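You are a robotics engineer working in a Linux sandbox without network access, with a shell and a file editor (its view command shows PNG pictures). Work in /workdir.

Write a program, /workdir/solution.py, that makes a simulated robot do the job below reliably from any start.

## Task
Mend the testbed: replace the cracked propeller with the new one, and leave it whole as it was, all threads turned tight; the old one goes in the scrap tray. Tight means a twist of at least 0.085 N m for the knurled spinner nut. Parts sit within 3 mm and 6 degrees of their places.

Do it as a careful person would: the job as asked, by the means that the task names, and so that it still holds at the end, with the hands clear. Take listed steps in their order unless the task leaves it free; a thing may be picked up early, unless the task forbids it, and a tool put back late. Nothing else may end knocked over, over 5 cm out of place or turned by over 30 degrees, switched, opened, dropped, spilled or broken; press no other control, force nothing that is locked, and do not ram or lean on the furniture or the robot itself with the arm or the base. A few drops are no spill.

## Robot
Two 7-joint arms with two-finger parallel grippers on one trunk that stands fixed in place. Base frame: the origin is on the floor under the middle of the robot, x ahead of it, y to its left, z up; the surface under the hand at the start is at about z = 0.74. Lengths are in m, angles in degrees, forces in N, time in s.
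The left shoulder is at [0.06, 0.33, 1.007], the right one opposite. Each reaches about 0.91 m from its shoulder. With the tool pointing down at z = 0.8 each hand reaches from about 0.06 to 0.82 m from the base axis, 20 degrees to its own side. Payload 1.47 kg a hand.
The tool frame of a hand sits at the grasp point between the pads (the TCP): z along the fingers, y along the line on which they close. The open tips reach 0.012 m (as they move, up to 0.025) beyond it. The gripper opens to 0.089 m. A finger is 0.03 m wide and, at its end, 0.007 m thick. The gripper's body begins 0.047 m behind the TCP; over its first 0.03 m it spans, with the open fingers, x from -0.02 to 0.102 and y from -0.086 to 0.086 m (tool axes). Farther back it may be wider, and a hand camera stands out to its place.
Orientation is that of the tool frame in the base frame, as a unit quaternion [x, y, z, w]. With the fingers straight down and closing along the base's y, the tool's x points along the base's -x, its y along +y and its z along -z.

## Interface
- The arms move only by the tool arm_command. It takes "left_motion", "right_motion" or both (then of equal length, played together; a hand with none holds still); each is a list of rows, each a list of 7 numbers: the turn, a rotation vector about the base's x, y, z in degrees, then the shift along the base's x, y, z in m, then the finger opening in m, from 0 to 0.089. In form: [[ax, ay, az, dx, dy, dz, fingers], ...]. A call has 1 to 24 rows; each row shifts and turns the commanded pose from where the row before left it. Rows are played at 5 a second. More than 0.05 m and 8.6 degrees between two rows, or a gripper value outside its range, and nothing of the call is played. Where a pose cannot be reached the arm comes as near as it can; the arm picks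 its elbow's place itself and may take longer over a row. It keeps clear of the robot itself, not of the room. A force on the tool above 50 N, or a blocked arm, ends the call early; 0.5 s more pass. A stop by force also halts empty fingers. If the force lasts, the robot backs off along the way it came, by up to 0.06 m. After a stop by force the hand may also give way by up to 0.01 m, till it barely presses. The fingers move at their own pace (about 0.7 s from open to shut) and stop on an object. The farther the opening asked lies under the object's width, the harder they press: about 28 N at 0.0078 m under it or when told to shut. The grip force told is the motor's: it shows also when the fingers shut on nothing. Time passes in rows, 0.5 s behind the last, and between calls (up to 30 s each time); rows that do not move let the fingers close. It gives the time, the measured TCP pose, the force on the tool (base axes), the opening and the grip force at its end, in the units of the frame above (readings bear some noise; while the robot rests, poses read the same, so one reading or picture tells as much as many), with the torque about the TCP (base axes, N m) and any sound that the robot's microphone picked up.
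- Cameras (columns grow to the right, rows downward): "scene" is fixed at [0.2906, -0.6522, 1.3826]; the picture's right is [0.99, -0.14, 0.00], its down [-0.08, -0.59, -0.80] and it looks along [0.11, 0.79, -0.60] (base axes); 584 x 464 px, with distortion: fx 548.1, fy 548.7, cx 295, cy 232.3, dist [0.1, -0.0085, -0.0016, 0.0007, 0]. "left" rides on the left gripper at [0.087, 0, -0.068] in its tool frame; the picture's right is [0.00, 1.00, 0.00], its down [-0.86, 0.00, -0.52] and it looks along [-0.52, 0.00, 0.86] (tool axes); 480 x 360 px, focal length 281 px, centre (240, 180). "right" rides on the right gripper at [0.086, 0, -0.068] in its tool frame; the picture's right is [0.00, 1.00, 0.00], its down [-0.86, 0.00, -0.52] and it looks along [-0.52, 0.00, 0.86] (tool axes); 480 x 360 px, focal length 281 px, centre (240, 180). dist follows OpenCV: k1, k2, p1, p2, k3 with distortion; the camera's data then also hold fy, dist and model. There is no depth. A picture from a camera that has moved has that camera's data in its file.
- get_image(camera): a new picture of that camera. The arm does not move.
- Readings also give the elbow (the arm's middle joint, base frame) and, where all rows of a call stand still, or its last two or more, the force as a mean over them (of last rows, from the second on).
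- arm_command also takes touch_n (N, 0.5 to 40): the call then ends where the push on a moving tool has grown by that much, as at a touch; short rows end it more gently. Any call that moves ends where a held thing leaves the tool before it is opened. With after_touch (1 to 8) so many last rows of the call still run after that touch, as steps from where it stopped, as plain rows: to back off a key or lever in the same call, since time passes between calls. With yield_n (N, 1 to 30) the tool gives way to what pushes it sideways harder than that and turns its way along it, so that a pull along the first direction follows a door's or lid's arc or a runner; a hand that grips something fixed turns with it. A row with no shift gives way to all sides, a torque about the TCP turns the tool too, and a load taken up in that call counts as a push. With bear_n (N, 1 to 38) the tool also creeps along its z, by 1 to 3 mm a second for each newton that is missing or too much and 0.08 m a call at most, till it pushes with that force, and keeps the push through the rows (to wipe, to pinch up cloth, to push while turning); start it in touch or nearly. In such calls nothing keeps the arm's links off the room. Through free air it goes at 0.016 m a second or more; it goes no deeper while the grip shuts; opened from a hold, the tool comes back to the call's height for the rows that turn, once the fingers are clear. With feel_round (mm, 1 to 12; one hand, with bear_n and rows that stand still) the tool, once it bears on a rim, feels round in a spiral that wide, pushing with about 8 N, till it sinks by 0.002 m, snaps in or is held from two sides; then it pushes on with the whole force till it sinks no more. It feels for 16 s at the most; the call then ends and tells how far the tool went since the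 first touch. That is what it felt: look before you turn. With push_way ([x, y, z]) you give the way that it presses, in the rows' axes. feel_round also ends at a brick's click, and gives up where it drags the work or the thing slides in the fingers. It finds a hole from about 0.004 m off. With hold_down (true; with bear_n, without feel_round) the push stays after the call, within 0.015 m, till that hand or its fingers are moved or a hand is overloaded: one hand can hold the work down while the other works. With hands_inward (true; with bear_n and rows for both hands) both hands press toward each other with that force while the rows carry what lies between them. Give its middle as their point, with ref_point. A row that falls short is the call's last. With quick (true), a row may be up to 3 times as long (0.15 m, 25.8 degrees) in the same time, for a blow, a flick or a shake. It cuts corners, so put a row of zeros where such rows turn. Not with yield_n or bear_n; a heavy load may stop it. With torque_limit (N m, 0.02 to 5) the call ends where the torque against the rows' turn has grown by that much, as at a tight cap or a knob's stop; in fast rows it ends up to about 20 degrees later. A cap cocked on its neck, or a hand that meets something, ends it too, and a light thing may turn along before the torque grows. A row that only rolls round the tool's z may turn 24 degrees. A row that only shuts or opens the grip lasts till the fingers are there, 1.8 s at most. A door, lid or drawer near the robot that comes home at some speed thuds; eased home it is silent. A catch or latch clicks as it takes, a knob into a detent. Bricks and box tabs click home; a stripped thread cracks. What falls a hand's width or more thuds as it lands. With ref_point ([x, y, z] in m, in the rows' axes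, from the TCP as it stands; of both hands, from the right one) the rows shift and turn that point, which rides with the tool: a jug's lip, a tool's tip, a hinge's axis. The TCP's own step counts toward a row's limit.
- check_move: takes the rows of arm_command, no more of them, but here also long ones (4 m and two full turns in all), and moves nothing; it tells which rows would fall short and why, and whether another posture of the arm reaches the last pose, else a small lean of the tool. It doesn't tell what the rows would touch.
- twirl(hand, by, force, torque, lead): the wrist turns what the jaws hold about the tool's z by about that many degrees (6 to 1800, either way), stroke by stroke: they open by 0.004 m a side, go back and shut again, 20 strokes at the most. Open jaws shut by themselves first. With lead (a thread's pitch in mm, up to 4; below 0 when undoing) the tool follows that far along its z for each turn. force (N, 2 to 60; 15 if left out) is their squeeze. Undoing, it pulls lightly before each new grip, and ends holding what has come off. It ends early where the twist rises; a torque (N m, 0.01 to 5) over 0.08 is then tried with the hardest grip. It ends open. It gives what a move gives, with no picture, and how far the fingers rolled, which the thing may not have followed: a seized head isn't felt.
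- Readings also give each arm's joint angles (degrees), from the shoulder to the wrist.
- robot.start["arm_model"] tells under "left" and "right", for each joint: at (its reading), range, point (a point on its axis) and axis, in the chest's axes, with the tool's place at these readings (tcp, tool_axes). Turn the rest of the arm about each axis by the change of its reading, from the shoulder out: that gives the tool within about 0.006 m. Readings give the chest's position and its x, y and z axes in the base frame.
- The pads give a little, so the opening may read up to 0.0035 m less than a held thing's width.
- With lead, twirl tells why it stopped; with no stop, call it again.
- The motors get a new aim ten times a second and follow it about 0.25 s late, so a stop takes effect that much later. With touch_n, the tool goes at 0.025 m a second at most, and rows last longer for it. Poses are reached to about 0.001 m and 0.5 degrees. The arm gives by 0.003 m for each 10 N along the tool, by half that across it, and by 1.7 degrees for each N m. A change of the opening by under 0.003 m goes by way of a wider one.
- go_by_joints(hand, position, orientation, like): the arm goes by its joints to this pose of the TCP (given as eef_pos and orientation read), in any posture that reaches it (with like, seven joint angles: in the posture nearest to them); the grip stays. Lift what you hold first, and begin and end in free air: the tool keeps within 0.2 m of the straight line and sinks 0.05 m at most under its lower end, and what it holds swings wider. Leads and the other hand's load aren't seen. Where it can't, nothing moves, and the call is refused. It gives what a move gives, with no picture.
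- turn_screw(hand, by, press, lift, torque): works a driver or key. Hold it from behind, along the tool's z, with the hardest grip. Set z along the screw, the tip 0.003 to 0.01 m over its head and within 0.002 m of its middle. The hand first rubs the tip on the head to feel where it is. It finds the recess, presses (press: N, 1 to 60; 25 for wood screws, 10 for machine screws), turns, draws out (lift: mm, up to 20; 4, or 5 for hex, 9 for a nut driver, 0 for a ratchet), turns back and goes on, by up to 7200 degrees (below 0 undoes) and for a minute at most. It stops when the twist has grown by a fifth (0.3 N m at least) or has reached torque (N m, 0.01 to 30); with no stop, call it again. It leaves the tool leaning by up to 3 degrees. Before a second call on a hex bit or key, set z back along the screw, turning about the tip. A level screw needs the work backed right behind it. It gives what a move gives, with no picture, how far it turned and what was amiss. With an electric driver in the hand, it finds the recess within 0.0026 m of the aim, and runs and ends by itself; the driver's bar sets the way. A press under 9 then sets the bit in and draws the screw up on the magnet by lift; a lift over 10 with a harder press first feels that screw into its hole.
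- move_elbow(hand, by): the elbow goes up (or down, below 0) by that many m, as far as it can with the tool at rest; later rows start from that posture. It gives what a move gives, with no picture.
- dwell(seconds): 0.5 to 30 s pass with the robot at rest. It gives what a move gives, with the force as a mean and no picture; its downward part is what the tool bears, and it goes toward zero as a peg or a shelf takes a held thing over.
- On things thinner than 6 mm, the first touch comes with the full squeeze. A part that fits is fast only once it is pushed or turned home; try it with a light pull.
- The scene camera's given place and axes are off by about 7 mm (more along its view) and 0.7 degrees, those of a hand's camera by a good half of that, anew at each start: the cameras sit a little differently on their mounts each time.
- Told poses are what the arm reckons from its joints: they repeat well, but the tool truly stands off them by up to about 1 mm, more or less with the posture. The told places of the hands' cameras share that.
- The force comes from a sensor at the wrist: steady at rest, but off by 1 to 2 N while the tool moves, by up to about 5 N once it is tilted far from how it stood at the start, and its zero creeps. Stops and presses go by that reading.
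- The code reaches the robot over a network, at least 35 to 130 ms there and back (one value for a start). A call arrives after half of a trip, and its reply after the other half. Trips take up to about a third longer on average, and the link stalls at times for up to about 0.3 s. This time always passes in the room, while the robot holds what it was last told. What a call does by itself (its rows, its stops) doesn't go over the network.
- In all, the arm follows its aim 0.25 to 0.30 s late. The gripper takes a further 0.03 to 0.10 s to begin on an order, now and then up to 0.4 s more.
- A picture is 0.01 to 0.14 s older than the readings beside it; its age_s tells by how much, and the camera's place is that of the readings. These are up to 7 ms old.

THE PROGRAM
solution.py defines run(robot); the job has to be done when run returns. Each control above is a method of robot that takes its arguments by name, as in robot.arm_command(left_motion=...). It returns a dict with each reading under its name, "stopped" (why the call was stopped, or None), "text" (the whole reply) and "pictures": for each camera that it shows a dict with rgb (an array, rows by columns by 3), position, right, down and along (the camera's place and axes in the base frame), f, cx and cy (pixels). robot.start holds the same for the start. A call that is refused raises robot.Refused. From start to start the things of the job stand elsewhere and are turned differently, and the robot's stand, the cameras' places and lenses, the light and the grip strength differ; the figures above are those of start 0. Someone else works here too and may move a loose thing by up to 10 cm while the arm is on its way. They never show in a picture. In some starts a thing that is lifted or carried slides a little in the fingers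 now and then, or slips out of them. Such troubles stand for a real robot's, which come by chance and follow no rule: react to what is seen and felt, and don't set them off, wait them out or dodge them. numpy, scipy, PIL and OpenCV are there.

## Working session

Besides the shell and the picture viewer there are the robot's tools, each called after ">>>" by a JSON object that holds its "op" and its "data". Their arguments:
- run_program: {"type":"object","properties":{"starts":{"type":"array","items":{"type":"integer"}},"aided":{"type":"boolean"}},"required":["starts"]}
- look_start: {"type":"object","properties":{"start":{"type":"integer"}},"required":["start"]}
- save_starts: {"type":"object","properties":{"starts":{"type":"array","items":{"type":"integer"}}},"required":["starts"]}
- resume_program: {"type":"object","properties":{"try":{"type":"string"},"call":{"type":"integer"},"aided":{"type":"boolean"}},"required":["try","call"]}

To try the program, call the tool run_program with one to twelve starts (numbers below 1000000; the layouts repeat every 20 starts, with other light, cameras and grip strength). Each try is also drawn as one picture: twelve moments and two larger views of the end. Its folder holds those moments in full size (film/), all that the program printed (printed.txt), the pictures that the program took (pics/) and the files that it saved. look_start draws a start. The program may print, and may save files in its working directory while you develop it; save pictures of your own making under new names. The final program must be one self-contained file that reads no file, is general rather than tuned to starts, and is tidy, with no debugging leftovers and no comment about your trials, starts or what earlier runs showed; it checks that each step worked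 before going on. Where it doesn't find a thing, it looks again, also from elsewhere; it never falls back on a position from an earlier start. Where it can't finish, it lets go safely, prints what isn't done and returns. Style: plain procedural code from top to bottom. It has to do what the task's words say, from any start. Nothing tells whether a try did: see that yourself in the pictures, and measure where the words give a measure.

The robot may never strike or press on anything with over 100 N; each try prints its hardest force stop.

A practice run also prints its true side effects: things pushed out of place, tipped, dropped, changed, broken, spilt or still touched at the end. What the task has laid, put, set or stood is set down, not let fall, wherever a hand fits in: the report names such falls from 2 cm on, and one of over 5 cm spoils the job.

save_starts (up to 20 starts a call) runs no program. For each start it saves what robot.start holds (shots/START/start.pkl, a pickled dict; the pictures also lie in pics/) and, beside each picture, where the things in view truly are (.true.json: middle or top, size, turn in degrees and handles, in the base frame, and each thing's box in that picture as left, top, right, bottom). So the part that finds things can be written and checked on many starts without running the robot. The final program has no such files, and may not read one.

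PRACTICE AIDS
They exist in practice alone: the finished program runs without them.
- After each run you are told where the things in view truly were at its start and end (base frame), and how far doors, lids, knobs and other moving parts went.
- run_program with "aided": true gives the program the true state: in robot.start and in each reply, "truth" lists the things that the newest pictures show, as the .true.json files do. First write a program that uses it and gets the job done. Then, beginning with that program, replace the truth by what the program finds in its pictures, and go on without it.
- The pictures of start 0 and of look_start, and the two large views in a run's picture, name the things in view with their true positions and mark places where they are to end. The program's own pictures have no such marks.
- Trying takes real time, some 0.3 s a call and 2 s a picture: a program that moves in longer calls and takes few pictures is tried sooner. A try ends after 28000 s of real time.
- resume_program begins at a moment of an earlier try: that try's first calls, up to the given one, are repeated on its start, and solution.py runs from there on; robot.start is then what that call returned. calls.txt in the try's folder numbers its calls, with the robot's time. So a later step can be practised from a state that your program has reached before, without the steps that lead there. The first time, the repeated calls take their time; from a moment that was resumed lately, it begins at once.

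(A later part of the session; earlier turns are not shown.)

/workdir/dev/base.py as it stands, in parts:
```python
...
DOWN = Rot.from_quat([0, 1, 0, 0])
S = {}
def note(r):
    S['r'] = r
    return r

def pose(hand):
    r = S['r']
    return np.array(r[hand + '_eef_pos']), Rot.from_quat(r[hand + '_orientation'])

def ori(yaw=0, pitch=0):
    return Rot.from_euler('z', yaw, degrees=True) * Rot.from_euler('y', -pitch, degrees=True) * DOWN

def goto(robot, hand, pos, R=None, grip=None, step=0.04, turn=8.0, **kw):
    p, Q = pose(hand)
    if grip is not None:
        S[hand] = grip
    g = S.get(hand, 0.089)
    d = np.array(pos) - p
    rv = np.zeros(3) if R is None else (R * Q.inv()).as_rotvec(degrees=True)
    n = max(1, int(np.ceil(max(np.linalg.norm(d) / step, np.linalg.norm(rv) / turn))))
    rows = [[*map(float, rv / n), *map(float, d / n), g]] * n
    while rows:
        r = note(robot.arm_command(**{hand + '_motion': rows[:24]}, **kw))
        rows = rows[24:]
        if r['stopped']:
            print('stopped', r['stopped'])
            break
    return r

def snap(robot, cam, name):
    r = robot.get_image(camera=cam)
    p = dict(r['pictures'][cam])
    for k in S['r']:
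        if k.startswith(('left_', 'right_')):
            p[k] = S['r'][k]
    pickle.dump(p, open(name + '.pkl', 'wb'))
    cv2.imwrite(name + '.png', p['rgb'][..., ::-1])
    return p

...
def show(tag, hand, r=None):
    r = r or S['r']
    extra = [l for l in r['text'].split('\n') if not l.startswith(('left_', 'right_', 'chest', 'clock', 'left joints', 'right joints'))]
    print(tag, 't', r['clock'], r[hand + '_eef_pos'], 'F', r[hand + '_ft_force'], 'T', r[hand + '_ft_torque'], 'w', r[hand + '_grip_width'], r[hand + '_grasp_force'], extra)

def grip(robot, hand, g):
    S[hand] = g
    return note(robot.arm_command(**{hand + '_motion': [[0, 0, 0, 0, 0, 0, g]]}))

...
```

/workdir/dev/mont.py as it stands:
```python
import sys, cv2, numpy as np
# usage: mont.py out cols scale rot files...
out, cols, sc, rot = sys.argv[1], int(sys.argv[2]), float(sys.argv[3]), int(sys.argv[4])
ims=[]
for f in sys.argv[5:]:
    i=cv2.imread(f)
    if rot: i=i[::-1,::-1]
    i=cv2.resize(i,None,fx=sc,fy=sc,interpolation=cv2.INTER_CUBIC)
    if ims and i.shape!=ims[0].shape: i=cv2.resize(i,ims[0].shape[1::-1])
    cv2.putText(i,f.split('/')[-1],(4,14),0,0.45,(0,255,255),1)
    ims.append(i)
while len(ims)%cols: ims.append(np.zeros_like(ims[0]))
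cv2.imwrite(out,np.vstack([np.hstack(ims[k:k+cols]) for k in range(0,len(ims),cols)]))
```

```bash
cd /workdir; grep touch runs/003_start0/printed.txt | cut -c1-130; python3 dev/mont.py /tmp/a.png 3 1.2 1 runs/003_start0/b[0-6].png runs/003_start0/g18.png runs/003_start0/g0.png; tail -5 runs/003_start0/calls.txt
```

```text
touch 0.089 t 9.4 [0.4004, 0.3005, 0.7523] F [0.3, -0.1, 0.5] T [-0.01, 0.05, 0.01] w 0.0888 0.0 ["stopped in row 16 (left hand): 
touch 0.04 t 14.6 [0.3997, 0.2992, 0.7642] F [0.1, 0.1, 0.1] T [-0.02, 0.03, 0.01] w 0.04 0.0 ["stopped in row 10 (left hand): the
touch 0.03 t 19.8 [0.4003, 0.3003, 0.7652] F [0.2, 0.2, -0.1] T [-0.02, 0.03, 0.0] w 0.03 0.0 ["stopped in row 10 (left hand): the
touch 0.018 t 24.2 [0.4001, 0.3001, 0.7653] F [0.3, 0.1, 0.3] T [-0.02, 0.05, 0.01] w 0.018 0.1 ["stopped in row 9 (left hand): th
touch 0.0 t 29.4 [0.4002, 0.3001, 0.7645] F [0.2, 0.2, -0.1] T [-0.02, 0.05, 0.01] w 0.0 22.5 ["stopped in row 10 (left hand): the
43 55.9 s get_image
44 57.0 s arm_command
45 57.2 s get_image
46 59.0 s arm_command
47 59.1 s get_image
```

View /tmp/a.png

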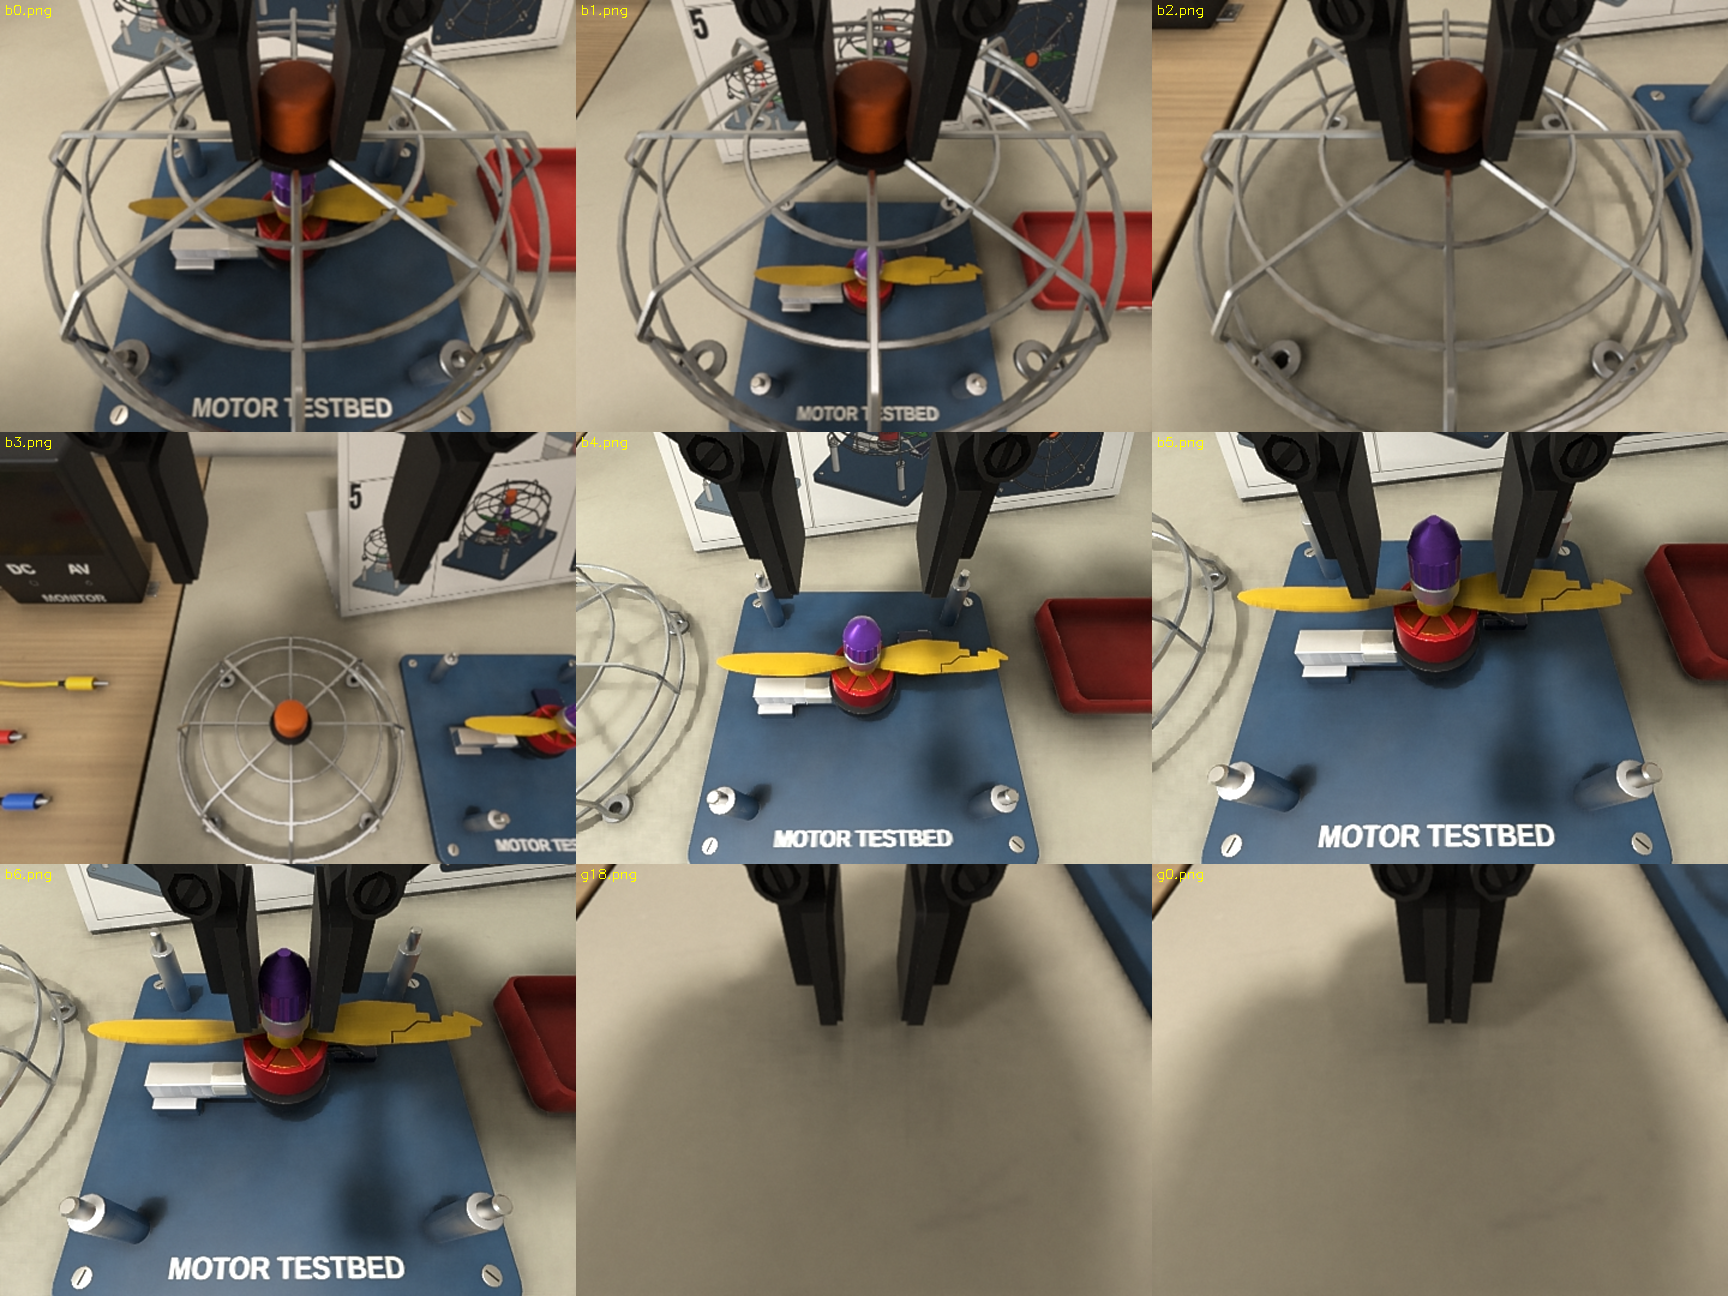

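```bash
cd /workdir; sed -i "s/            print('stopped', r\['stopped'\])/            pass/" dev/base.py; cat dev/base.py > solution.py; cat >> solution.py <<'EOF'

def run(robot):
    note(robot.start)
    c = np.array([0.463, 0.1, 0.0])
    up = np.array([0, 0, 1.0])
    print([ (k, v) for k, v in robot.start.items() if 'allow' in k])
    r = note(robot.twirl(hand='right', by=-120, force=30, lead=-0.8))
    print(r['text'])
    r = snap(robot, 'right', 'c0')
    print([(t['name'], t.get('centre'), t.get('yaw')) for t in robot.get_image(camera='right')['truth']][:6])
    r = note(robot.twirl(hand='right', by=-360, force=30, lead=-0.8))
    show('tw', 'right'); print(r['right_orientation'])
    r = snap(robot, 'right', 'c1')
    print([(t['name'], t.get('centre'), t.get('yaw')) for t in robot.get_image(camera='right')['truth']][:6])
EOF
```

```text
(no output)
```

>>> {"op": "resume_program", "data": {"try": "003_start0", "call": 47, "aided": true}}

```text
start 0: the program ran to its end; ended at 115 s after 6 calls; force stops 0; side effects: none; picture: runs/004_start0/film.png
truly, at the start (base frame, m): new propeller middle [0.355, -0.116, 0.756], turned -57.0 degrees; thick washer middle [0.463, 0.1, 0.815], turned -90.0 degrees; wire guard middle [0.463, 0.1, 0.833], turned -90.0 degrees; knurled spinner nut middle [0.463, 0.1, 0.83], turned -90.0 degrees; cracked propeller middle [0.463, 0.1, 0.806], turned -90.0 degrees; scrap top [0.498, -0.13, 0.744], turned -90.0 degrees; propeller block middle [0.355, -0.116, 0.748], turned -57.0 degrees; scrap tray middle [0.498, -0.13, 0.751], turned -90.0 degrees; motor carton middle [0.388, -0.34, 0.75], turned -84.0 degrees
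truly, at the end (base frame, m): new propeller middle [0.355, -0.116, 0.756], turned -57.0 degrees; thick washer middle [0.463, 0.1, 0.815], turned -90.0 degrees; wire guard middle [0.464, 0.31, 0.781], turned -90.0 degrees; knurled spinner nut middle [0.463, 0.1, 0.831], turned 22.0 degrees; cracked propeller middle [0.463, 0.1, 0.806], turned -90.0 degrees; scrap top [0.498, -0.13, 0.744], turned -90.0 degrees; scrap tray middle [0.498, -0.13, 0.751], turned -90.0 degrees; propeller block middle [0.355, -0.116, 0.748], turned -57.0 degrees; testbed leaflet middle [0.743, 0.063, 0.873], turned -79.0 degrees; blue plug middle [0.415, 0.537, 0.746], turned -180.0 degrees; green plug middle [0.36, 0.57, 0.746], turned -180.0 degrees; yellow plug middle [0.525, 0.52, 0.746], turned -180.0 degrees; red plug middle [0.47, 0.582, 0.746], turned -180.0 degrees
truly, parts that move: teal mailer left inner wall turns from 90 (shut) to 0 (open) degrees: -0 at the start, -0 to -0 on the way, -0 at the end; teal mailer left wall top turns from 90 (shut) to 0 (open) degrees: -0 at the start, -0 to -0 on the way, -0 at the end; teal mailer left outer wall turns from 90 (shut) to 0 (open) degrees: -0 at the start, -0 to -0 on the way, -0 at the end; teal mailer left back ear turns from 90 (shut) to 0 (open) degrees: 0 at the start, 0 to 0 on the way, 0 at the end
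[]
clock: 81.8
left_eef_pos: [0.3504, 0.4003, 1.0501]
left_orientation: [0.001, 1.0, 0.0, 0.003]
left_ft_force: [0.5, 0.2, -0.1]
left_mean force: [0.36, 0.13, -0.11]
left_ft_torque: [-0.03, 0.09, 0.02]
left_grip_width: 0.06
left_grasp_force: 0.0
left_joint angles: [48.6, -53.1, -39.7, 132.8, -30.8, 92.1, -159.4]
left_elbow: [-0.0539, 0.51, 1.2149]
right_eef_pos: [0.4636, 0.0998, 0.8467]
right_orientation: [0.003, 1.0, 0.003, 0.001]
right_ft_force: [-0.1, 0.3, -0.1]
right_mean force: [-0.14, 0.24, 0.01]
right_ft_torque: [-0.05, -0.02, 0.0]
right_grip_width: 0.028
right_grasp_force: 0.0
right_joint angles: [51.1, 29.9, -5.2, 96.8, 3.4, 53.1, -135.1]
right_elbow: [0.1839, -0.184, 1.2349]
chest position: [0.0, 0.0001, 1.007]
chest axes: [[1.0, 0.0, 0.0], [0.0, 1.0, 0.0], [0.0, 0.0, 1.0]]
fingers rolled: -120.0
strokes: 2
[('new propeller', [0.355, -0.116, 0.756], -57.0), ('thick washer', [0.463, 0.1, 0.815], -90.0), ('wire guard', [0.464, 0.31, 0.781], -90.0), ('knurled spinner nut', [0.463, 0.1, 0.831], 23.0), ('cracked propeller', [0.463, 0.1, 0.806], -90.0), ('scrap', None, -90.0)]
tw t 114.9 [0.4632, 0.0999, 0.847] F [-0.2, -0.1, 0.0] T [0.01, -0.03, -0.02] w 0.026 0.0 ['fingers rolled: -360.0', 'strokes: 3']
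[0.003, 1.0, 0.002, -0.003]
[('new propeller', [0.355, -0.116, 0.756], -57.0), ('thick washer', [0.463, 0.1, 0.815], -90.0), ('wire guard', [0.464, 0.31, 0.781], -90.0), ('knurled spinner nut', [0.463, 0.1, 0.831], 22.0), ('cracked propeller', [0.463, 0.1, 0.806], -90.0), ('scrap', None, -90.0)]
```

```bash
cd /workdir; cat >> dev/base.py <<'EOF'

def trn(robot, cam, *names):
    T = robot.get_image(camera=cam)['truth']
    print('     ', [(t['name'], t.get('centre'), t.get('yaw'), t.get('tilt')) for t in T if any(n in t['name'] for n in names)])
EOF
cat dev/base.py > solution.py; cat >> solution.py <<'EOF'

def run(robot):
    note(robot.start)
    c = np.array([0.463, 0.1, 0.0])
    up = np.array([0, 0, 1.0])
    for k in range(3):
        r = note(robot.twirl(hand='right', by=-1800, force=20, lead=-0.8))
        show('tw', 'right'); print(r['right_orientation'])
        snap(robot, 'right', f'c{k}')
        trn(robot, 'right', 'nut')
        if r['right_grasp_force'] > 3:
            break
    S['right'] = 0.012
    p, R = pose('right')
    goto(robot, 'right', p + up * 0.02)
    show('up', 'right')
    trn(robot, 'right', 'nut')
    goto(robot, 'right', p + up * 0.04, ori(0, 0))
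    snap(robot, 'right', 'c3')
    trn(robot, 'right', 'nut')
EOF
```

```text
(no output)
```

>>> {"op": "resume_program", "data": {"try": "004_start0", "call": 53, "aided": true}}

```text
start 0: the program ran to its end; ended at 259 s after 11 calls; force stops 0; side effects: ts nut is still touched; picture: runs/005_start0/film.png
truly, at the start (base frame, m): new propeller middle [0.355, -0.116, 0.756], turned -57.0 degrees; thick washer middle [0.463, 0.1, 0.815], turned -90.0 degrees; wire guard middle [0.463, 0.1, 0.833], turned -90.0 degrees; knurled spinner nut middle [0.463, 0.1, 0.83], turned -90.0 degrees; cracked propeller middle [0.463, 0.1, 0.806], turned -90.0 degrees; scrap top [0.498, -0.13, 0.744], turned -90.0 degrees; propeller block middle [0.355, -0.116, 0.748], turned -57.0 degrees; scrap tray middle [0.498, -0.13, 0.751], turned -90.0 degrees; motor carton middle [0.388, -0.34, 0.75], turned -84.0 degrees
truly, at the end (base frame, m): new propeller middle [0.355, -0.116, 0.756], turned -57.0 degrees; thick washer middle [0.463, 0.1, 0.815], turned -90.0 degrees; wire guard middle [0.464, 0.31, 0.781], turned -90.0 degrees; knurled spinner nut middle [0.462, 0.1, 0.881], turned 22.0 degrees; cracked propeller middle [0.463, 0.1, 0.806], turned -90.0 degrees; scrap top [0.498, -0.13, 0.744], turned -90.0 degrees; scrap tray middle [0.498, -0.13, 0.751], turned -90.0 degrees; testbed leaflet middle [0.743, 0.063, 0.873], turned -79.0 degrees; propeller block middle [0.355, -0.116, 0.748], turned -57.0 degrees; blue plug middle [0.415, 0.537, 0.746], turned -180.0 degrees; green plug middle [0.36, 0.57, 0.746], turned -180.0 degrees; yellow plug middle [0.525, 0.52, 0.746], turned -180.0 degrees; red plug middle [0.47, 0.582,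 0.746], turned -180.0 degrees
tw t 187.0 [0.4632, 0.1001, 0.8494] F [0.1, 0.1, -0.3] T [-0.01, 0.03, -0.02] w 0.026 0.0 ['fingers rolled: -950.0', 'strokes: 6']
[-0.422, 0.907, -0.002, 0.0]
      [('knurled spinner nut', [0.463, 0.1, 0.833], -108.0, 0)]
tw t 255.5 [0.4629, 0.1003, 0.8575] F [0.1, 0.1, 0.1] T [-0.01, 0.03, -0.02] w 0.0168 27.6 ['fingers rolled: -900.0', 'strokes: 6', 'stopped: it has come off its thread and is still held']
[-0.419, 0.908, 0.001, 0.004]
      [('knurled spinner nut', [0.462, 0.1, 0.841], 72.0, 0)]
up t 256.7 [0.4631, 0.1, 0.8772] F [0.1, 0.0, -0.5] T [-0.02, 0.03, -0.01] w 0.0168 14.4 []
      [('knurled spinner nut', [0.463, 0.1, 0.861], 72.0, 0)]
      [('knurled spinner nut', [0.462, 0.1, 0.881], 22.0, 1)]
```

```bash
cd /workdir; python3 dev/mont.py /tmp/a.png 2 1.6 1 runs/005_start0/c[13].png; tail -3 runs/005_start0/calls.txt
```

```text
62 259.0 s arm_command
63 259.1 s get_image
64 259.3 s get_image
```

View /tmp/a.png

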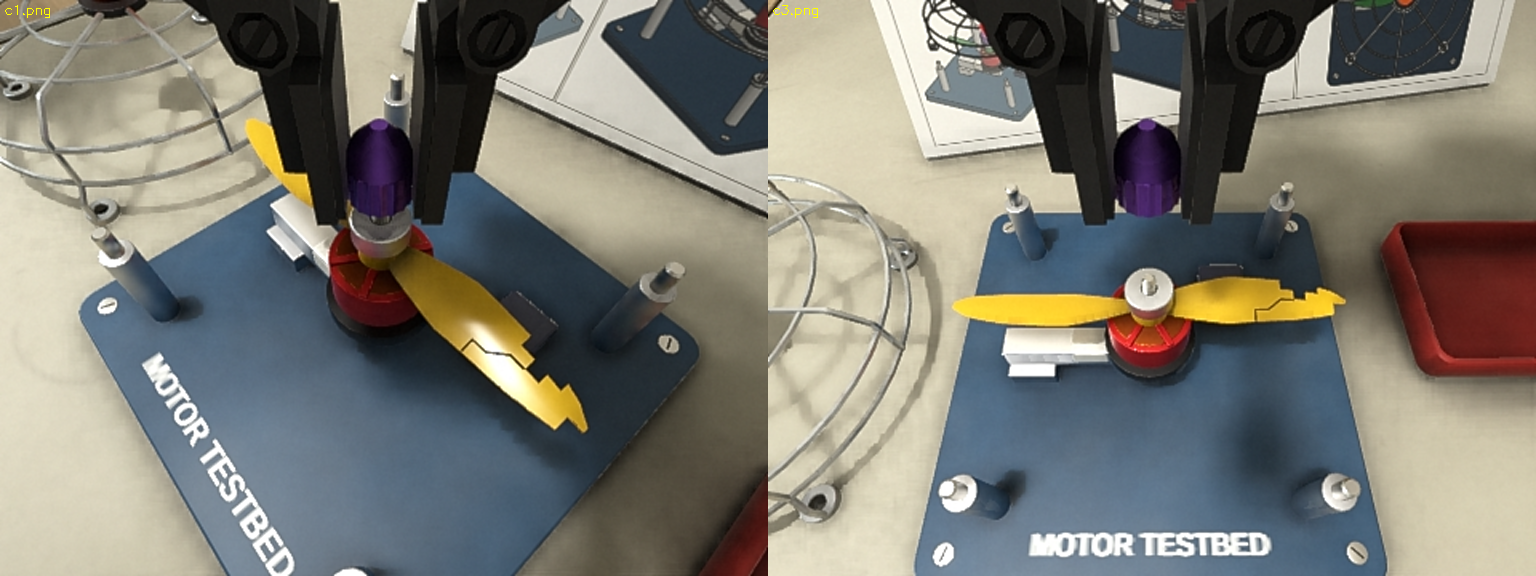

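```bash
cd /workdir; cat dev/base.py > solution.py; cat >> solution.py <<'EOF'

def run(robot):
    note(robot.start)
    S['right'] = 0.008
    p0, R = pose('right')
    cmd = np.zeros(3)
    def mv(d, n=1, extra=0, **kw):
        nonlocal cmd
        d = np.array(d) / 1000.
        cmd = cmd + d
        r = note(robot.arm_command(right_motion=[[0, 0, 0, *(d / n), 0.008]] * n + [[0, 0, 0, 0, 0, 0, 0.008]] * extra, **kw))
        p, R = pose('right')
        print(d * 1000, n, extra, kw, 'err', np.round((p - p0 - cmd) * 1000, 1), np.round((R * DOWN.inv()).as_rotvec(degrees=True), 2), r['right_ft_force'])
    mv([0, 0, 0]); mv([0, 0, 0])
    for k in range(4): mv([0.3, 0, 0])
    for k in range(4): mv([-0.3, 0, 0])
    for k in range(3): mv([0, 1, 0])
    for k in range(3): mv([0, -1, 0])
    for k in range(4): mv([0, 0, -2])
    for k in range(3):
        mv([0, 0, 20]); mv([0, 0, -20])
    for k in range(3):
        mv([0, 0, 20], 10); mv([0, 0, -20], 10)
    for k in range(2):
        mv([0, 0, 20], 2, 4); mv([0, 0, -20], 2, 4)
    for k in range(2):
        mv([0, 0, 20], 5, touch_n=3); mv([0, 0, -20], 5, touch_n=3)
EOF
```

```text
(no output)
```

>>> {"op": "resume_program", "data": {"try": "005_start0", "call": 64, "aided": true}}

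```text
start 0: the program ran to its end; ended at 313 s after 40 calls; force stops 0; side effects: ts nut is still touched; picture: runs/006_start0/film.png
truly, at the start (base frame, m): new propeller middle [0.355, -0.116, 0.756], turned -57.0 degrees; thick washer middle [0.463, 0.1, 0.815], turned -90.0 degrees; wire guard middle [0.463, 0.1, 0.833], turned -90.0 degrees; knurled spinner nut middle [0.463, 0.1, 0.83], turned -90.0 degrees; cracked propeller middle [0.463, 0.1, 0.806], turned -90.0 degrees; scrap top [0.498, -0.13, 0.744], turned -90.0 degrees; propeller block middle [0.355, -0.116, 0.748], turned -57.0 degrees; scrap tray middle [0.498, -0.13, 0.751], turned -90.0 degrees; motor carton middle [0.388, -0.34, 0.75], turned -84.0 degrees
truly, at the end (base frame, m): new propeller middle [0.355, -0.116, 0.756], turned -57.0 degrees; thick washer middle [0.463, 0.1, 0.815], turned -90.0 degrees; wire guard middle [0.464, 0.31, 0.781], turned -90.0 degrees; knurled spinner nut middle [0.462, 0.101, 0.873], turned 23.0 degrees; cracked propeller middle [0.463, 0.1, 0.806], turned -90.0 degrees; scrap top [0.498, -0.13, 0.744], turned -90.0 degrees; scrap tray middle [0.498, -0.13, 0.751], turned -90.0 degrees; propeller block middle [0.355, -0.116, 0.748], turned -57.0 degrees; testbed leaflet middle [0.743, 0.063, 0.873], turned -79.0 degrees; blue plug middle [0.415, 0.537, 0.746], turned -180.0 degrees; green plug middle [0.36, 0.57, 0.746], turned -180.0 degrees; yellow plug middle [0.525, 0.52, 0.746], turned -180.0 degrees; red plug middle [0.47, 0.582, 0.746], turned -180.0 degrees
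err [-0.3  1.  -0.3] [0.11 0.   0.23] [0.1, 0.2, 0.0]
[-0.3  0.   0. ] 1 0 {} err [ 0.1  1.  -0.3] [0.11 0.   0.23] [0.1, 0.0, -0.1]
[0. 1. 0.] 1 0 {} err [ 0.2  0.  -0.3] [0.11 0.   0.23] [0.3, 0.1, 0.0]
[0. 1. 0.] 1 0 {} err [ 0.5  0.1 -0.1] [0.11 0.   0.23] [0.0, 0.0, 0.1]
[0. 1. 0.] 1 0 {} err [-0.5  0.2 -0.3] [0.11 0.   0.23] [0.1, 0.1, 0.0]
[ 0. -1.  0.] 1 0 {} err [-0.4  1.2 -0.4] [0.11 0.   0.23] [0.0, -0.1, -0.1]
[ 0. -1.  0.] 1 0 {} err [ 0.1  0.6 -0.2] [0.11 0.   0.23] [0.3, -0.1, -0.2]
[ 0. -1.  0.] 1 0 {} err [ 0.1  0.7 -0.4] [0.11 0.   0.23] [0.1, 0.1, -0.2]
[ 0.  0. -2.] 1 0 {} err [ 0.2  0.7 -0.6] [0.11 0.   0.23] [0.2, -0.1, -0.4]
[ 0.  0. -2.] 1 0 {} err [ 0.4  0.9 -0.3] [0.11 0.   0.23] [-0.1, 0.4, -0.3]
[ 0.  0. -2.] 1 0 {} err [ 0.2  0.1 -1.1] [0.11 0.   0.23] [0.0, 0.1, 0.0]
[ 0.  0. -2.] 1 0 {} err [ 0.3  0.  -0.7] [0.11 0.   0.23] [0.1, 0.2, -0.1]
[ 0.  0. 20.] 1 0 {} err [-0.5  0.5 -0.8] [0.11 0.11 0.23] [0.2, -0.1, -0.1]
[  0.   0. -20.] 1 0 {} err [-0.2  0.6  0.2] [0.11 0.   0.23] [0.1, -0.2, 0.0]
[ 0.  0. 20.] 1 0 {} err [-0.8 -0.2 -0.1] [0.11 0.   0.23] [0.0, -0.5, -0.2]
[  0.   0. -20.] 1 0 {} err [-0.7  0.7 -0.2] [0.11 0.   0.23] [0.1, -0.1, -0.3]
[ 0.  0. 20.] 1 0 {} err [-0.5  0.7  0.1] [0.11 0.   0.23] [-0.1, 0.0, 0.0]
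[  0.   0. -20.] 1 0 {} err [ 0.1  0.8 -0. ] [0.11 0.   0.23] [-0.1, -0.1, -0.2]
[ 0.  0. 20.] 10 0 {} err [-0.5  0.6 -0.3] [0.11 0.   0.23] [0.1, -0.1, -0.7]
[  0.   0. -20.] 10 0 {} err [-0.3  0.5 -0.8] [0.11 0.   0.23] [0.2, -0.2, 0.1]
[ 0.  0. 20.] 10 0 {} err [-0.4  0.6 -0.2] [0.11 0.   0.23] [0.2, -0.5, 0.0]
[  0.   0. -20.] 10 0 {} err [-0.   0.7 -0.8] [0.11 0.   0.23] [-0.1, 0.1, -0.1]
[ 0.  0. 20.] 10 0 {} err [-0.3  0.5 -0.3] [0.11 0.   0.23] [0.2, -0.2, -0.4]
[  0.   0. -20.] 10 0 {} err [ 0.1  0.2 -0.6] [0.11 0.   0.23] [0.1, 0.0, -0.5]
[ 0.  0. 20.] 2 4 {} err [-0.4  0.3 -0.3] [0.11 0.   0.23] [0.0, 0.2, -0.3]
[  0.   0. -20.] 2 4 {} err [-0.2  0.5 -0.2] [0.11 0.   0.23] [0.3, 0.0, 0.0]
[ 0.  0. 20.] 2 4 {} err [-0.4  0.5 -0.6] [0.11 0.   0.23] [-0.2, 0.0, -0.3]
[  0.   0. -20.] 2 4 {} err [ 0.1  0.5 -0.2] [0.11 0.   0.23] [0.3, 0.1, -0.1]
[ 0.  0. 20.] 5 0 {'touch_n': 3} err [-0.3  0.4 -0.5] [0.11 0.   0.23] [0.0, -0.3, -0.7]
[  0.   0. -20.] 5 0 {'touch_n': 3} err [-0.1  0.3 -0.5] [0.11 0.   0.23] [0.1, -0.1, -0.5]
[ 0.  0. 20.] 5 0 {'touch_n': 3} err [ 0.2  0.3 -0.2] [0.11 0.   0.23] [0.2, 0.1, -0.3]
[  0.   0. -20.] 5 0 {'touch_n': 3} err [-0.1  0.2 -0.8] [0.11 0.   0.23] [-0.1, -0.1, -0.3]
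```

```bash
cd /workdir; cat runs/006_start0/printed.txt
```

```text
[0. 0. 0.] 1 0 {} err [ 0.   0.  -0.2] [0.11 0.   0.23] [0.1, 0.2, -0.1]
[0. 0. 0.] 1 0 {} err [ 0.   0.  -0.2] [0.11 0.   0.23] [0.0, 0.0, -0.3]
[0.3 0.  0. ] 1 0 {} err [-0.3  0.  -0.2] [0.11 0.   0.23] [0.0, 0.1, -0.1]
[0.3 0.  0. ] 1 0 {} err [-0.6  0.  -0.2] [0.11 0.   0.23] [-0.2, 0.0, -0.3]
[0.3 0.  0. ] 1 0 {} err [ 0.7  1.  -0.2] [0.11 0.   0.23] [-0.1, 0.1, -0.2]
[0.3 0.  0. ] 1 0 {} err [ 0.2  0.9 -0.3] [0.11 0.   0.23] [0.1, 0.1, 0.0]
[-0.3  0.   0. ] 1 0 {} err [ 0.5  0.9 -0.3] [0.11 0.   0.23] [-0.1, 0.1, 0.0]
[-0.3  0.   0. ] 1 0 {} err [ 0.8  1.  -0.3] [0.11 0.   0.23] [-0.2, 0.2, 0.0]
[-0.3  0.   0. ] 1 0 {} err [-0.3  1.  -0.3] [0.11 0.   0.23] [0.1, 0.2, 0.0]
[-0.3  0.   0. ] 1 0 {} err [ 0.1  1.  -0.3] [0.11 0.   0.23] [0.1, 0.0, -0.1]
[0. 1. 0.] 1 0 {} err [ 0.2  0.  -0.3] [0.11 0.   0.23] [0.3, 0.1, 0.0]
[0. 1. 0.] 1 0 {} err [ 0.5  0.1 -0.1] [0.11 0.   0.23] [0.0, 0.0, 0.1]
[0. 1. 0.] 1 0 {} err [-0.5  0.2 -0.3] [0.11 0.   0.23] [0.1, 0.1, 0.0]
[ 0. -1.  0.] 1 0 {} err [-0.4  1.2 -0.4] [0.11 0.   0.23] [0.0, -0.1, -0.1]
[ 0. -1.  0.] 1 0 {} err [ 0.1  0.6 -0.2] [0.11 0.   0.23] [0.3, -0.1, -0.2]
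[ 0. -1.  0.] 1 0 {} err [ 0.1  0.7 -0.4] [0.11 0.   0.23] [0.1, 0.1, -0.2]
[ 0.  0. -2.] 1 0 {} err [ 0.2  0.7 -0.6] [0.11 0.   0.23] [0.2, -0.1, -0.4]
[ 0.  0. -2.] 1 0 {} err [ 0.4  0.9 -0.3] [0.11 0.   0.23] [-0.1, 0.4, -0.3]
[ 0.  0. -2.] 1 0 {} err [ 0.2  0.1 -1.1] [0.11 0.   0.23] [0.0, 0.1, 0.0]
[ 0.  0. -2.] 1 0 {} err [ 0.3  0.  -0.7] [0.11 0.   0.23] [0.1, 0.2, -0.1]
[ 0.  0. 20.] 1 0 {} err [-0.5  0.5 -0.8] [0.11 0.11 0.23] [0.2, -0.1, -0.1]
[  0.   0. -20.] 1 0 {} err [-0.2  0.6  0.2] [0.11 0.   0.23] [0.1, -0.2, 0.0]
[ 0.  0. 20.] 1 0 {} err [-0.8 -0.2 -0.1] [0.11 0.   0.23] [0.0, -0.5, -0.2]
[  0.   0. -20.] 1 0 {} err [-0.7  0.7 -0.2] [0.11 0.   0.23] [0.1, -0.1, -0.3]
[ 0.  0. 20.] 1 0 {} err [-0.5  0.7  0.1] [0.11 0.   0.23] [-0.1, 0.0, 0.0]
[  0.   0. -20.] 1 0 {} err [ 0.1  0.8 -0. ] [0.11 0.   0.23] [-0.1, -0.1, -0.2]
[ 0.  0. 20.] 10 0 {} err [-0.5  0.6 -0.3] [0.11 0.   0.23] [0.1, -0.1, -0.7]
[  0.   0. -20.] 10 0 {} err [-0.3  0.5 -0.8] [0.11 0.   0.23] [0.2, -0.2, 0.1]
[ 0.  0. 20.] 10 0 {} err [-0.4  0.6 -0.2] [0.11 0.   0.23] [0.2, -0.5, 0.0]
[  0.   0. -20.] 10 0 {} err [-0.   0.7 -0.8] [0.11 0.   0.23] [-0.1, 0.1, -0.1]
[ 0.  0. 20.] 10 0 {} err [-0.3  0.5 -0.3] [0.11 0.   0.23] [0.2, -0.2, -0.4]
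[  0.   0. -20.] 10 0 {} err [ 0.1  0.2 -0.6] [0.11 0.   0.23] [0.1, 0.0, -0.5]
[ 0.  0. 20.] 2 4 {} err [-0.4  0.3 -0.3] [0.11 0.   0.23] [0.0, 0.2, -0.3]
[  0.   0. -20.] 2 4 {} err [-0.2  0.5 -0.2] [0.11 0.   0.23] [0.3, 0.0, 0.0]
[ 0.  0. 20.] 2 4 {} err [-0.4  0.5 -0.6] [0.11 0.   0.23] [-0.2, 0.0, -0.3]
[  0.   0. -20.] 2 4 {} err [ 0.1  0.5 -0.2] [0.11 0.   0.23] [0.3, 0.1, -0.1]
[ 0.  0. 20.] 5 0 {'touch_n': 3} err [-0.3  0.4 -0.5] [0.11 0.   0.23] [0.0, -0.3, -0.7]
[  0.   0. -20.] 5 0 {'touch_n': 3} err [-0.1  0.3 -0.5] [0.11 0.   0.23] [0.1, -0.1, -0.5]
[ 0.  0. 20.] 5 0 {'touch_n': 3} err [ 0.2  0.3 -0.2] [0.11 0.   0.23] [0.2, 0.1, -0.3]
[  0.   0. -20.] 5 0 {'touch_n': 3} err [-0.1  0.2 -0.8] [0.11 0.   0.23] [-0.1, -0.1, -0.3]
```

```bash
cd /workdir; python3 - <<'EOF'
s=open('dev/base.py').read()
a=s.index('def goto'); b=s.index('def snap')
s=s[:a]+'''AIM = {}
def sync(hand):
    AIM[hand] = pose(hand)

def goto(robot, hand, pos, R=None, grip=None, step=0.04, turn=8.0, **kw):
    if hand not in AIM: sync(hand)
    p, Q = AIM[hand]
    if grip is not None:
        S[hand] = grip
    g = S.get(hand, 0.089)
    R = Q if R is None else R
    d = np.array(pos) - p
    rv = (R * Q.inv()).as_rotvec(degrees=True)
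    n = max(1, int(np.ceil(max(np.linalg.norm(d) / step, np.linalg.norm(rv) / turn))))
    rows = [[*map(float, rv / n), *map(float, d / n), g]] * n
    while rows:
        r = note(robot.arm_command(**{hand + '_motion': rows[:24]}, **kw))
        rows = rows[24:]
        if r['stopped']:
            m = pose(hand)[0]
            AIM[hand] = (p + d * ((m - p) @ d) / (d @ d), R)
            return r
    AIM[hand] = (np.array(pos, float), R)
    return r

def V(x, y, z): return np.array([x, y, z], float)

'''+s[b:]
s=s.replace("r[hand + '_grasp_force'], extra)","r[hand + '_grasp_force'], [e[:150].replace('the force on the tool changed by as much as was asked; the commanded pose now lies on the row\\'s line, as far along as the tool got','touch') for e in extra])")
open('dev/base.py','w').write(s)
EOF
cat dev/base.py > solution.py; cat >> solution.py <<'EOF'

def run(robot):
    note(robot.start)
    h = 'right'
    c = np.array([0.463, 0.1, 0.0])
    up = np.array([0, 0, 1.0])
    S[h] = 0.008
    goto(robot, h, c + V(-0.055, -0.025, 0.88), ori(0, 0))
    goto(robot, h, c + V(-0.055, -0.025, 0.79))
    goto(robot, h, c + V(-0.055, -0.025, 0.77), touch_n=2, step=0.002)
    show('nut down', h); trn(robot, h, 'nut')
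    grip(robot, h, 0.035)
    snap(robot, h, 'd0')
    goto(robot, h, c + V(-0.055, -0.025, 0.87))
    goto(robot, h, c + V(0, 0, 0.87))
    snap(robot, h, 'd1'); trn(robot, h, 'nut')
    goto(robot, h, c + V(0, 0, 0.8378))
    grip(robot, h, 0.008)
    show('washer', h)
    snap(robot, h, 'd2')
    goto(robot, h, c + V(0, 0, 0.868), step=0.004)
    show('washer up', h)
    snap(robot, h, 'd3'); trn(robot, h, 'washer')
    goto(robot, h, c + V(-0.055, 0.025, 0.868))
    goto(robot, h, c + V(-0.055, 0.025, 0.79))
    goto(robot, h, c + V(-0.055, 0.025, 0.77), touch_n=2, step=0.002)
    show('washer down', h); trn(robot, h, 'washer')
    grip(robot, h, 0.035)
    snap(robot, h, 'd4')
    goto(robot, h, c + V(-0.055, 0.025, 0.87))
    goto(robot, h, c + V(0, 0, 0.87), ori(90, 0))
    snap(robot, h, 'd5')
    goto(robot, h, c + V(0, 0, 0.8285))
    grip(robot, h, 0.004)
    show('prop', h)
    snap(robot, h, 'd6')
    goto(robot, h, c + V(0, 0, 0.868), step=0.004)
    show('prop up', h); trn(robot, h, 'cracked')
    snap(robot, h, 'd7')
    goto(robot, h, V(0.498, -0.13, 0.868))
    goto(robot, h, V(0.498, -0.13, 0.785))
    goto(robot, h, V(0.498, -0.13, 0.76), touch_n=2, step=0.002)
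    show('prop down', h); trn(robot, h, 'cracked')
    grip(robot, h, 0.03)
    goto(robot, h, V(0.498, -0.13, 0.868))
    snap(robot, h, 'd8'); trn(robot, h, 'cracked')
    goto(robot, h, V(0.355, -0.116, 0.85), ori(123, 0), 0.035)
    snap(robot, h, 'e0')
    goto(robot, h, V(0.355, -0.116, 0.7785))
    snap(robot, h, 'e1')
    grip(robot, h, 0.004)
    show('new', h)
    snap(robot, h, 'e2')
    goto(robot, h, V(0.355, -0.116, 0.80), step=0.004)
    goto(robot, h, V(0.355, -0.116, 0.87))
    show('new', h); trn(robot, h, 'new', 'block')
    goto(robot, h, c + V(0, 0, 0.87), ori(90, 0))
    snap(robot, h, 'e3'); trn(robot, h, 'new', 'block')
EOF
```

```text
(no output)
```

>>> {"op": "resume_program", "data": {"try": "005_start0", "call": 64, "aided": true}}

```text
start 0: the program ran to its end; ended at 305 s after 51 calls; force stops 3, the hardest at 72 N; side effects: none; picture: runs/007_start0/film.png
truly, at the start (base frame, m): new propeller middle [0.355, -0.116, 0.756], turned -57.0 degrees; thick washer middle [0.463, 0.1, 0.815], turned -90.0 degrees; wire guard middle [0.463, 0.1, 0.833], turned -90.0 degrees; knurled spinner nut middle [0.463, 0.1, 0.83], turned -90.0 degrees; cracked propeller middle [0.463, 0.1, 0.806], turned -90.0 degrees; scrap top [0.498, -0.13, 0.744], turned -90.0 degrees; propeller block middle [0.355, -0.116, 0.748], turned -57.0 degrees; scrap tray middle [0.498, -0.13, 0.751], turned -90.0 degrees; motor carton middle [0.388, -0.34, 0.75], turned -84.0 degrees
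truly, at the end (base frame, m): thick washer middle [0.408, 0.126, 0.754], turned -90.0 degrees; wire guard middle [0.464, 0.31, 0.781], turned -90.0 degrees; knurled spinner nut middle [0.407, 0.076, 0.761], turned 22.0 degrees; cracked propeller middle [0.485, 0.038, 0.755], turned -166.0 degrees; scrap tray middle [0.498, -0.13, 0.751], turned -90.0 degrees; testbed leaflet middle [0.743, 0.063, 0.873], turned -79.0 degrees; blue plug middle [0.415, 0.537, 0.746], turned -180.0 degrees; green plug middle [0.36, 0.57, 0.746], turned -180.0 degrees; yellow plug middle [0.525, 0.52, 0.746], turned -180.0 degrees; red plug middle [0.47, 0.582, 0.746], turned -180.0 degrees
nut down t 264.1 [0.408, 0.0752, 0.778] F [0.1, 0.0, 0.6] T [0.0, 0.0, -0.03] w 0.0168 28.0 ["stopped in row 8 (right hand): the force on the tool changed by as much as was asked; the commanded pose now lies on the row's line, as far along as t"]
      [('knurled spinner nut', [0.407, 0.076, 0.761], 22.0, 1)]
      [('knurled spinner nut', [0.407, 0.076, 0.761], 22.0, 0)]
washer t 270.6 [0.4621, 0.1005, 0.8386] F [0.2, -0.5, 0.0] T [-0.03, 0.07, -0.03] w 0.018 24.5 []
washer up t 273.0 [0.4625, 0.1005, 0.8685] F [0.2, -0.3, -0.2] T [0.02, 0.04, -0.02] w 0.018 24.2 []
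      [('thick washer', [0.463, 0.101, 0.845], -90.0, 0)]
washer down t 278.1 [0.4078, 0.1258, 0.7774] F [0.0, 0.3, 0.1] T [-0.05, 0.01, -0.02] w 0.018 24.8 ["stopped in row 9 (right hand): the force on the tool changed by as much as was asked; the commanded pose now lies on the row's line, as far along as t"]
      [('thick washer', [0.408, 0.126, 0.754], -90.0, 0)]
prop t 286.5 [0.4624, 0.1, 0.8293] F [7.9, -0.9, 0.0] T [0.0, -0.13, -0.02] w 0.0144 26.9 []
prop up t 289.3 [0.4579, 0.1013, 0.8674] F [0.2, -0.1, -0.2] T [0.01, 0.03, -0.02] w 0.0144 26.5 []
      [('cracked propeller', [0.458, 0.102, 0.845], -103.0, 1)]
prop down t 293.3 [0.4641, 0.078, 0.8252] F [0.1, -0.2, 0.9] T [0.01, -0.02, -0.02] w 0.0144 26.4 ['stops so far: 1, the hardest at 59 N', "stopped in row 2 (right hand): the force on the tool changed by as much as was asked; the commanded pose now lies on the row's line, as far along as t"]
      [('cracked propeller', [0.464, 0.079, 0.804], -109.0, 46)]
      [('cracked propeller', [0.485, 0.038, 0.755], -166.0, 3)]
new t 300.1 [0.4513, 0.0794, 0.8153] F [-20.7, -6.6, 7.3] T [-0.14, 0.49, 0.33] w 0.0196 22.7 ['stops so far: 2, the hardest at 59 N']
new t 303.0 [0.4575, 0.0774, 0.8376] F [-0.9, 0.5, 0.5] T [-0.07, -0.11, 0.0] w 0.004 0.0 ['stops so far: 2, the hardest at 59 N', 'stopped in row 2 (right hand): the held thing left the tool; the commanded pose is now the measured one']
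      [('new propeller', [0.355, -0.116, 0.756], -57.0, 0), ('propeller block', [0.355, -0.116, 0.748], -57.0, 0)]
      [('new propeller', [0.355, -0.116, 0.756], -57.0, 0), ('propeller block', [0.355, -0.116, 0.748], -57.0, 0)]
```

```bash
cd /workdir; head -8 runs/007_start0/printed.txt;  python3 dev/mont.py /tmp/a.png 4 1.0 1 runs/007_start0/d[0-8].png runs/007_start0/e[023].png; tail -1 runs/007_start0/calls.txt
```

```text
nut down t 264.1 [0.408, 0.0752, 0.778] F [0.1, 0.0, 0.6] T [0.0, 0.0, -0.03] w 0.0168 28.0 ["stopped in row 8 (right hand): the force on the tool changed by as much as was asked; the commanded pose now lies on the row's line, as far along as t"]
      [('knurled spinner nut', [0.407, 0.076, 0.761], 22.0, 1)]
      [('knurled spinner nut', [0.407, 0.076, 0.761], 22.0, 0)]
washer t 270.6 [0.4621, 0.1005, 0.8386] F [0.2, -0.5, 0.0] T [-0.03, 0.07, -0.03] w 0.018 24.5 []
washer up t 273.0 [0.4625, 0.1005, 0.8685] F [0.2, -0.3, -0.2] T [0.02, 0.04, -0.02] w 0.018 24.2 []
      [('thick washer', [0.463, 0.101, 0.845], -90.0, 0)]
washer down t 278.1 [0.4078, 0.1258, 0.7774] F [0.0, 0.3, 0.1] T [-0.05, 0.01, -0.02] w 0.018 24.8 ["stopped in row 9 (right hand): the force on the tool changed by as much as was asked; the commanded pose now lies on the row's line, as far along as t"]
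      [('thick washer', [0.408, 0.126, 0.754], -90.0, 0)]
115 304.9 s get_image
```

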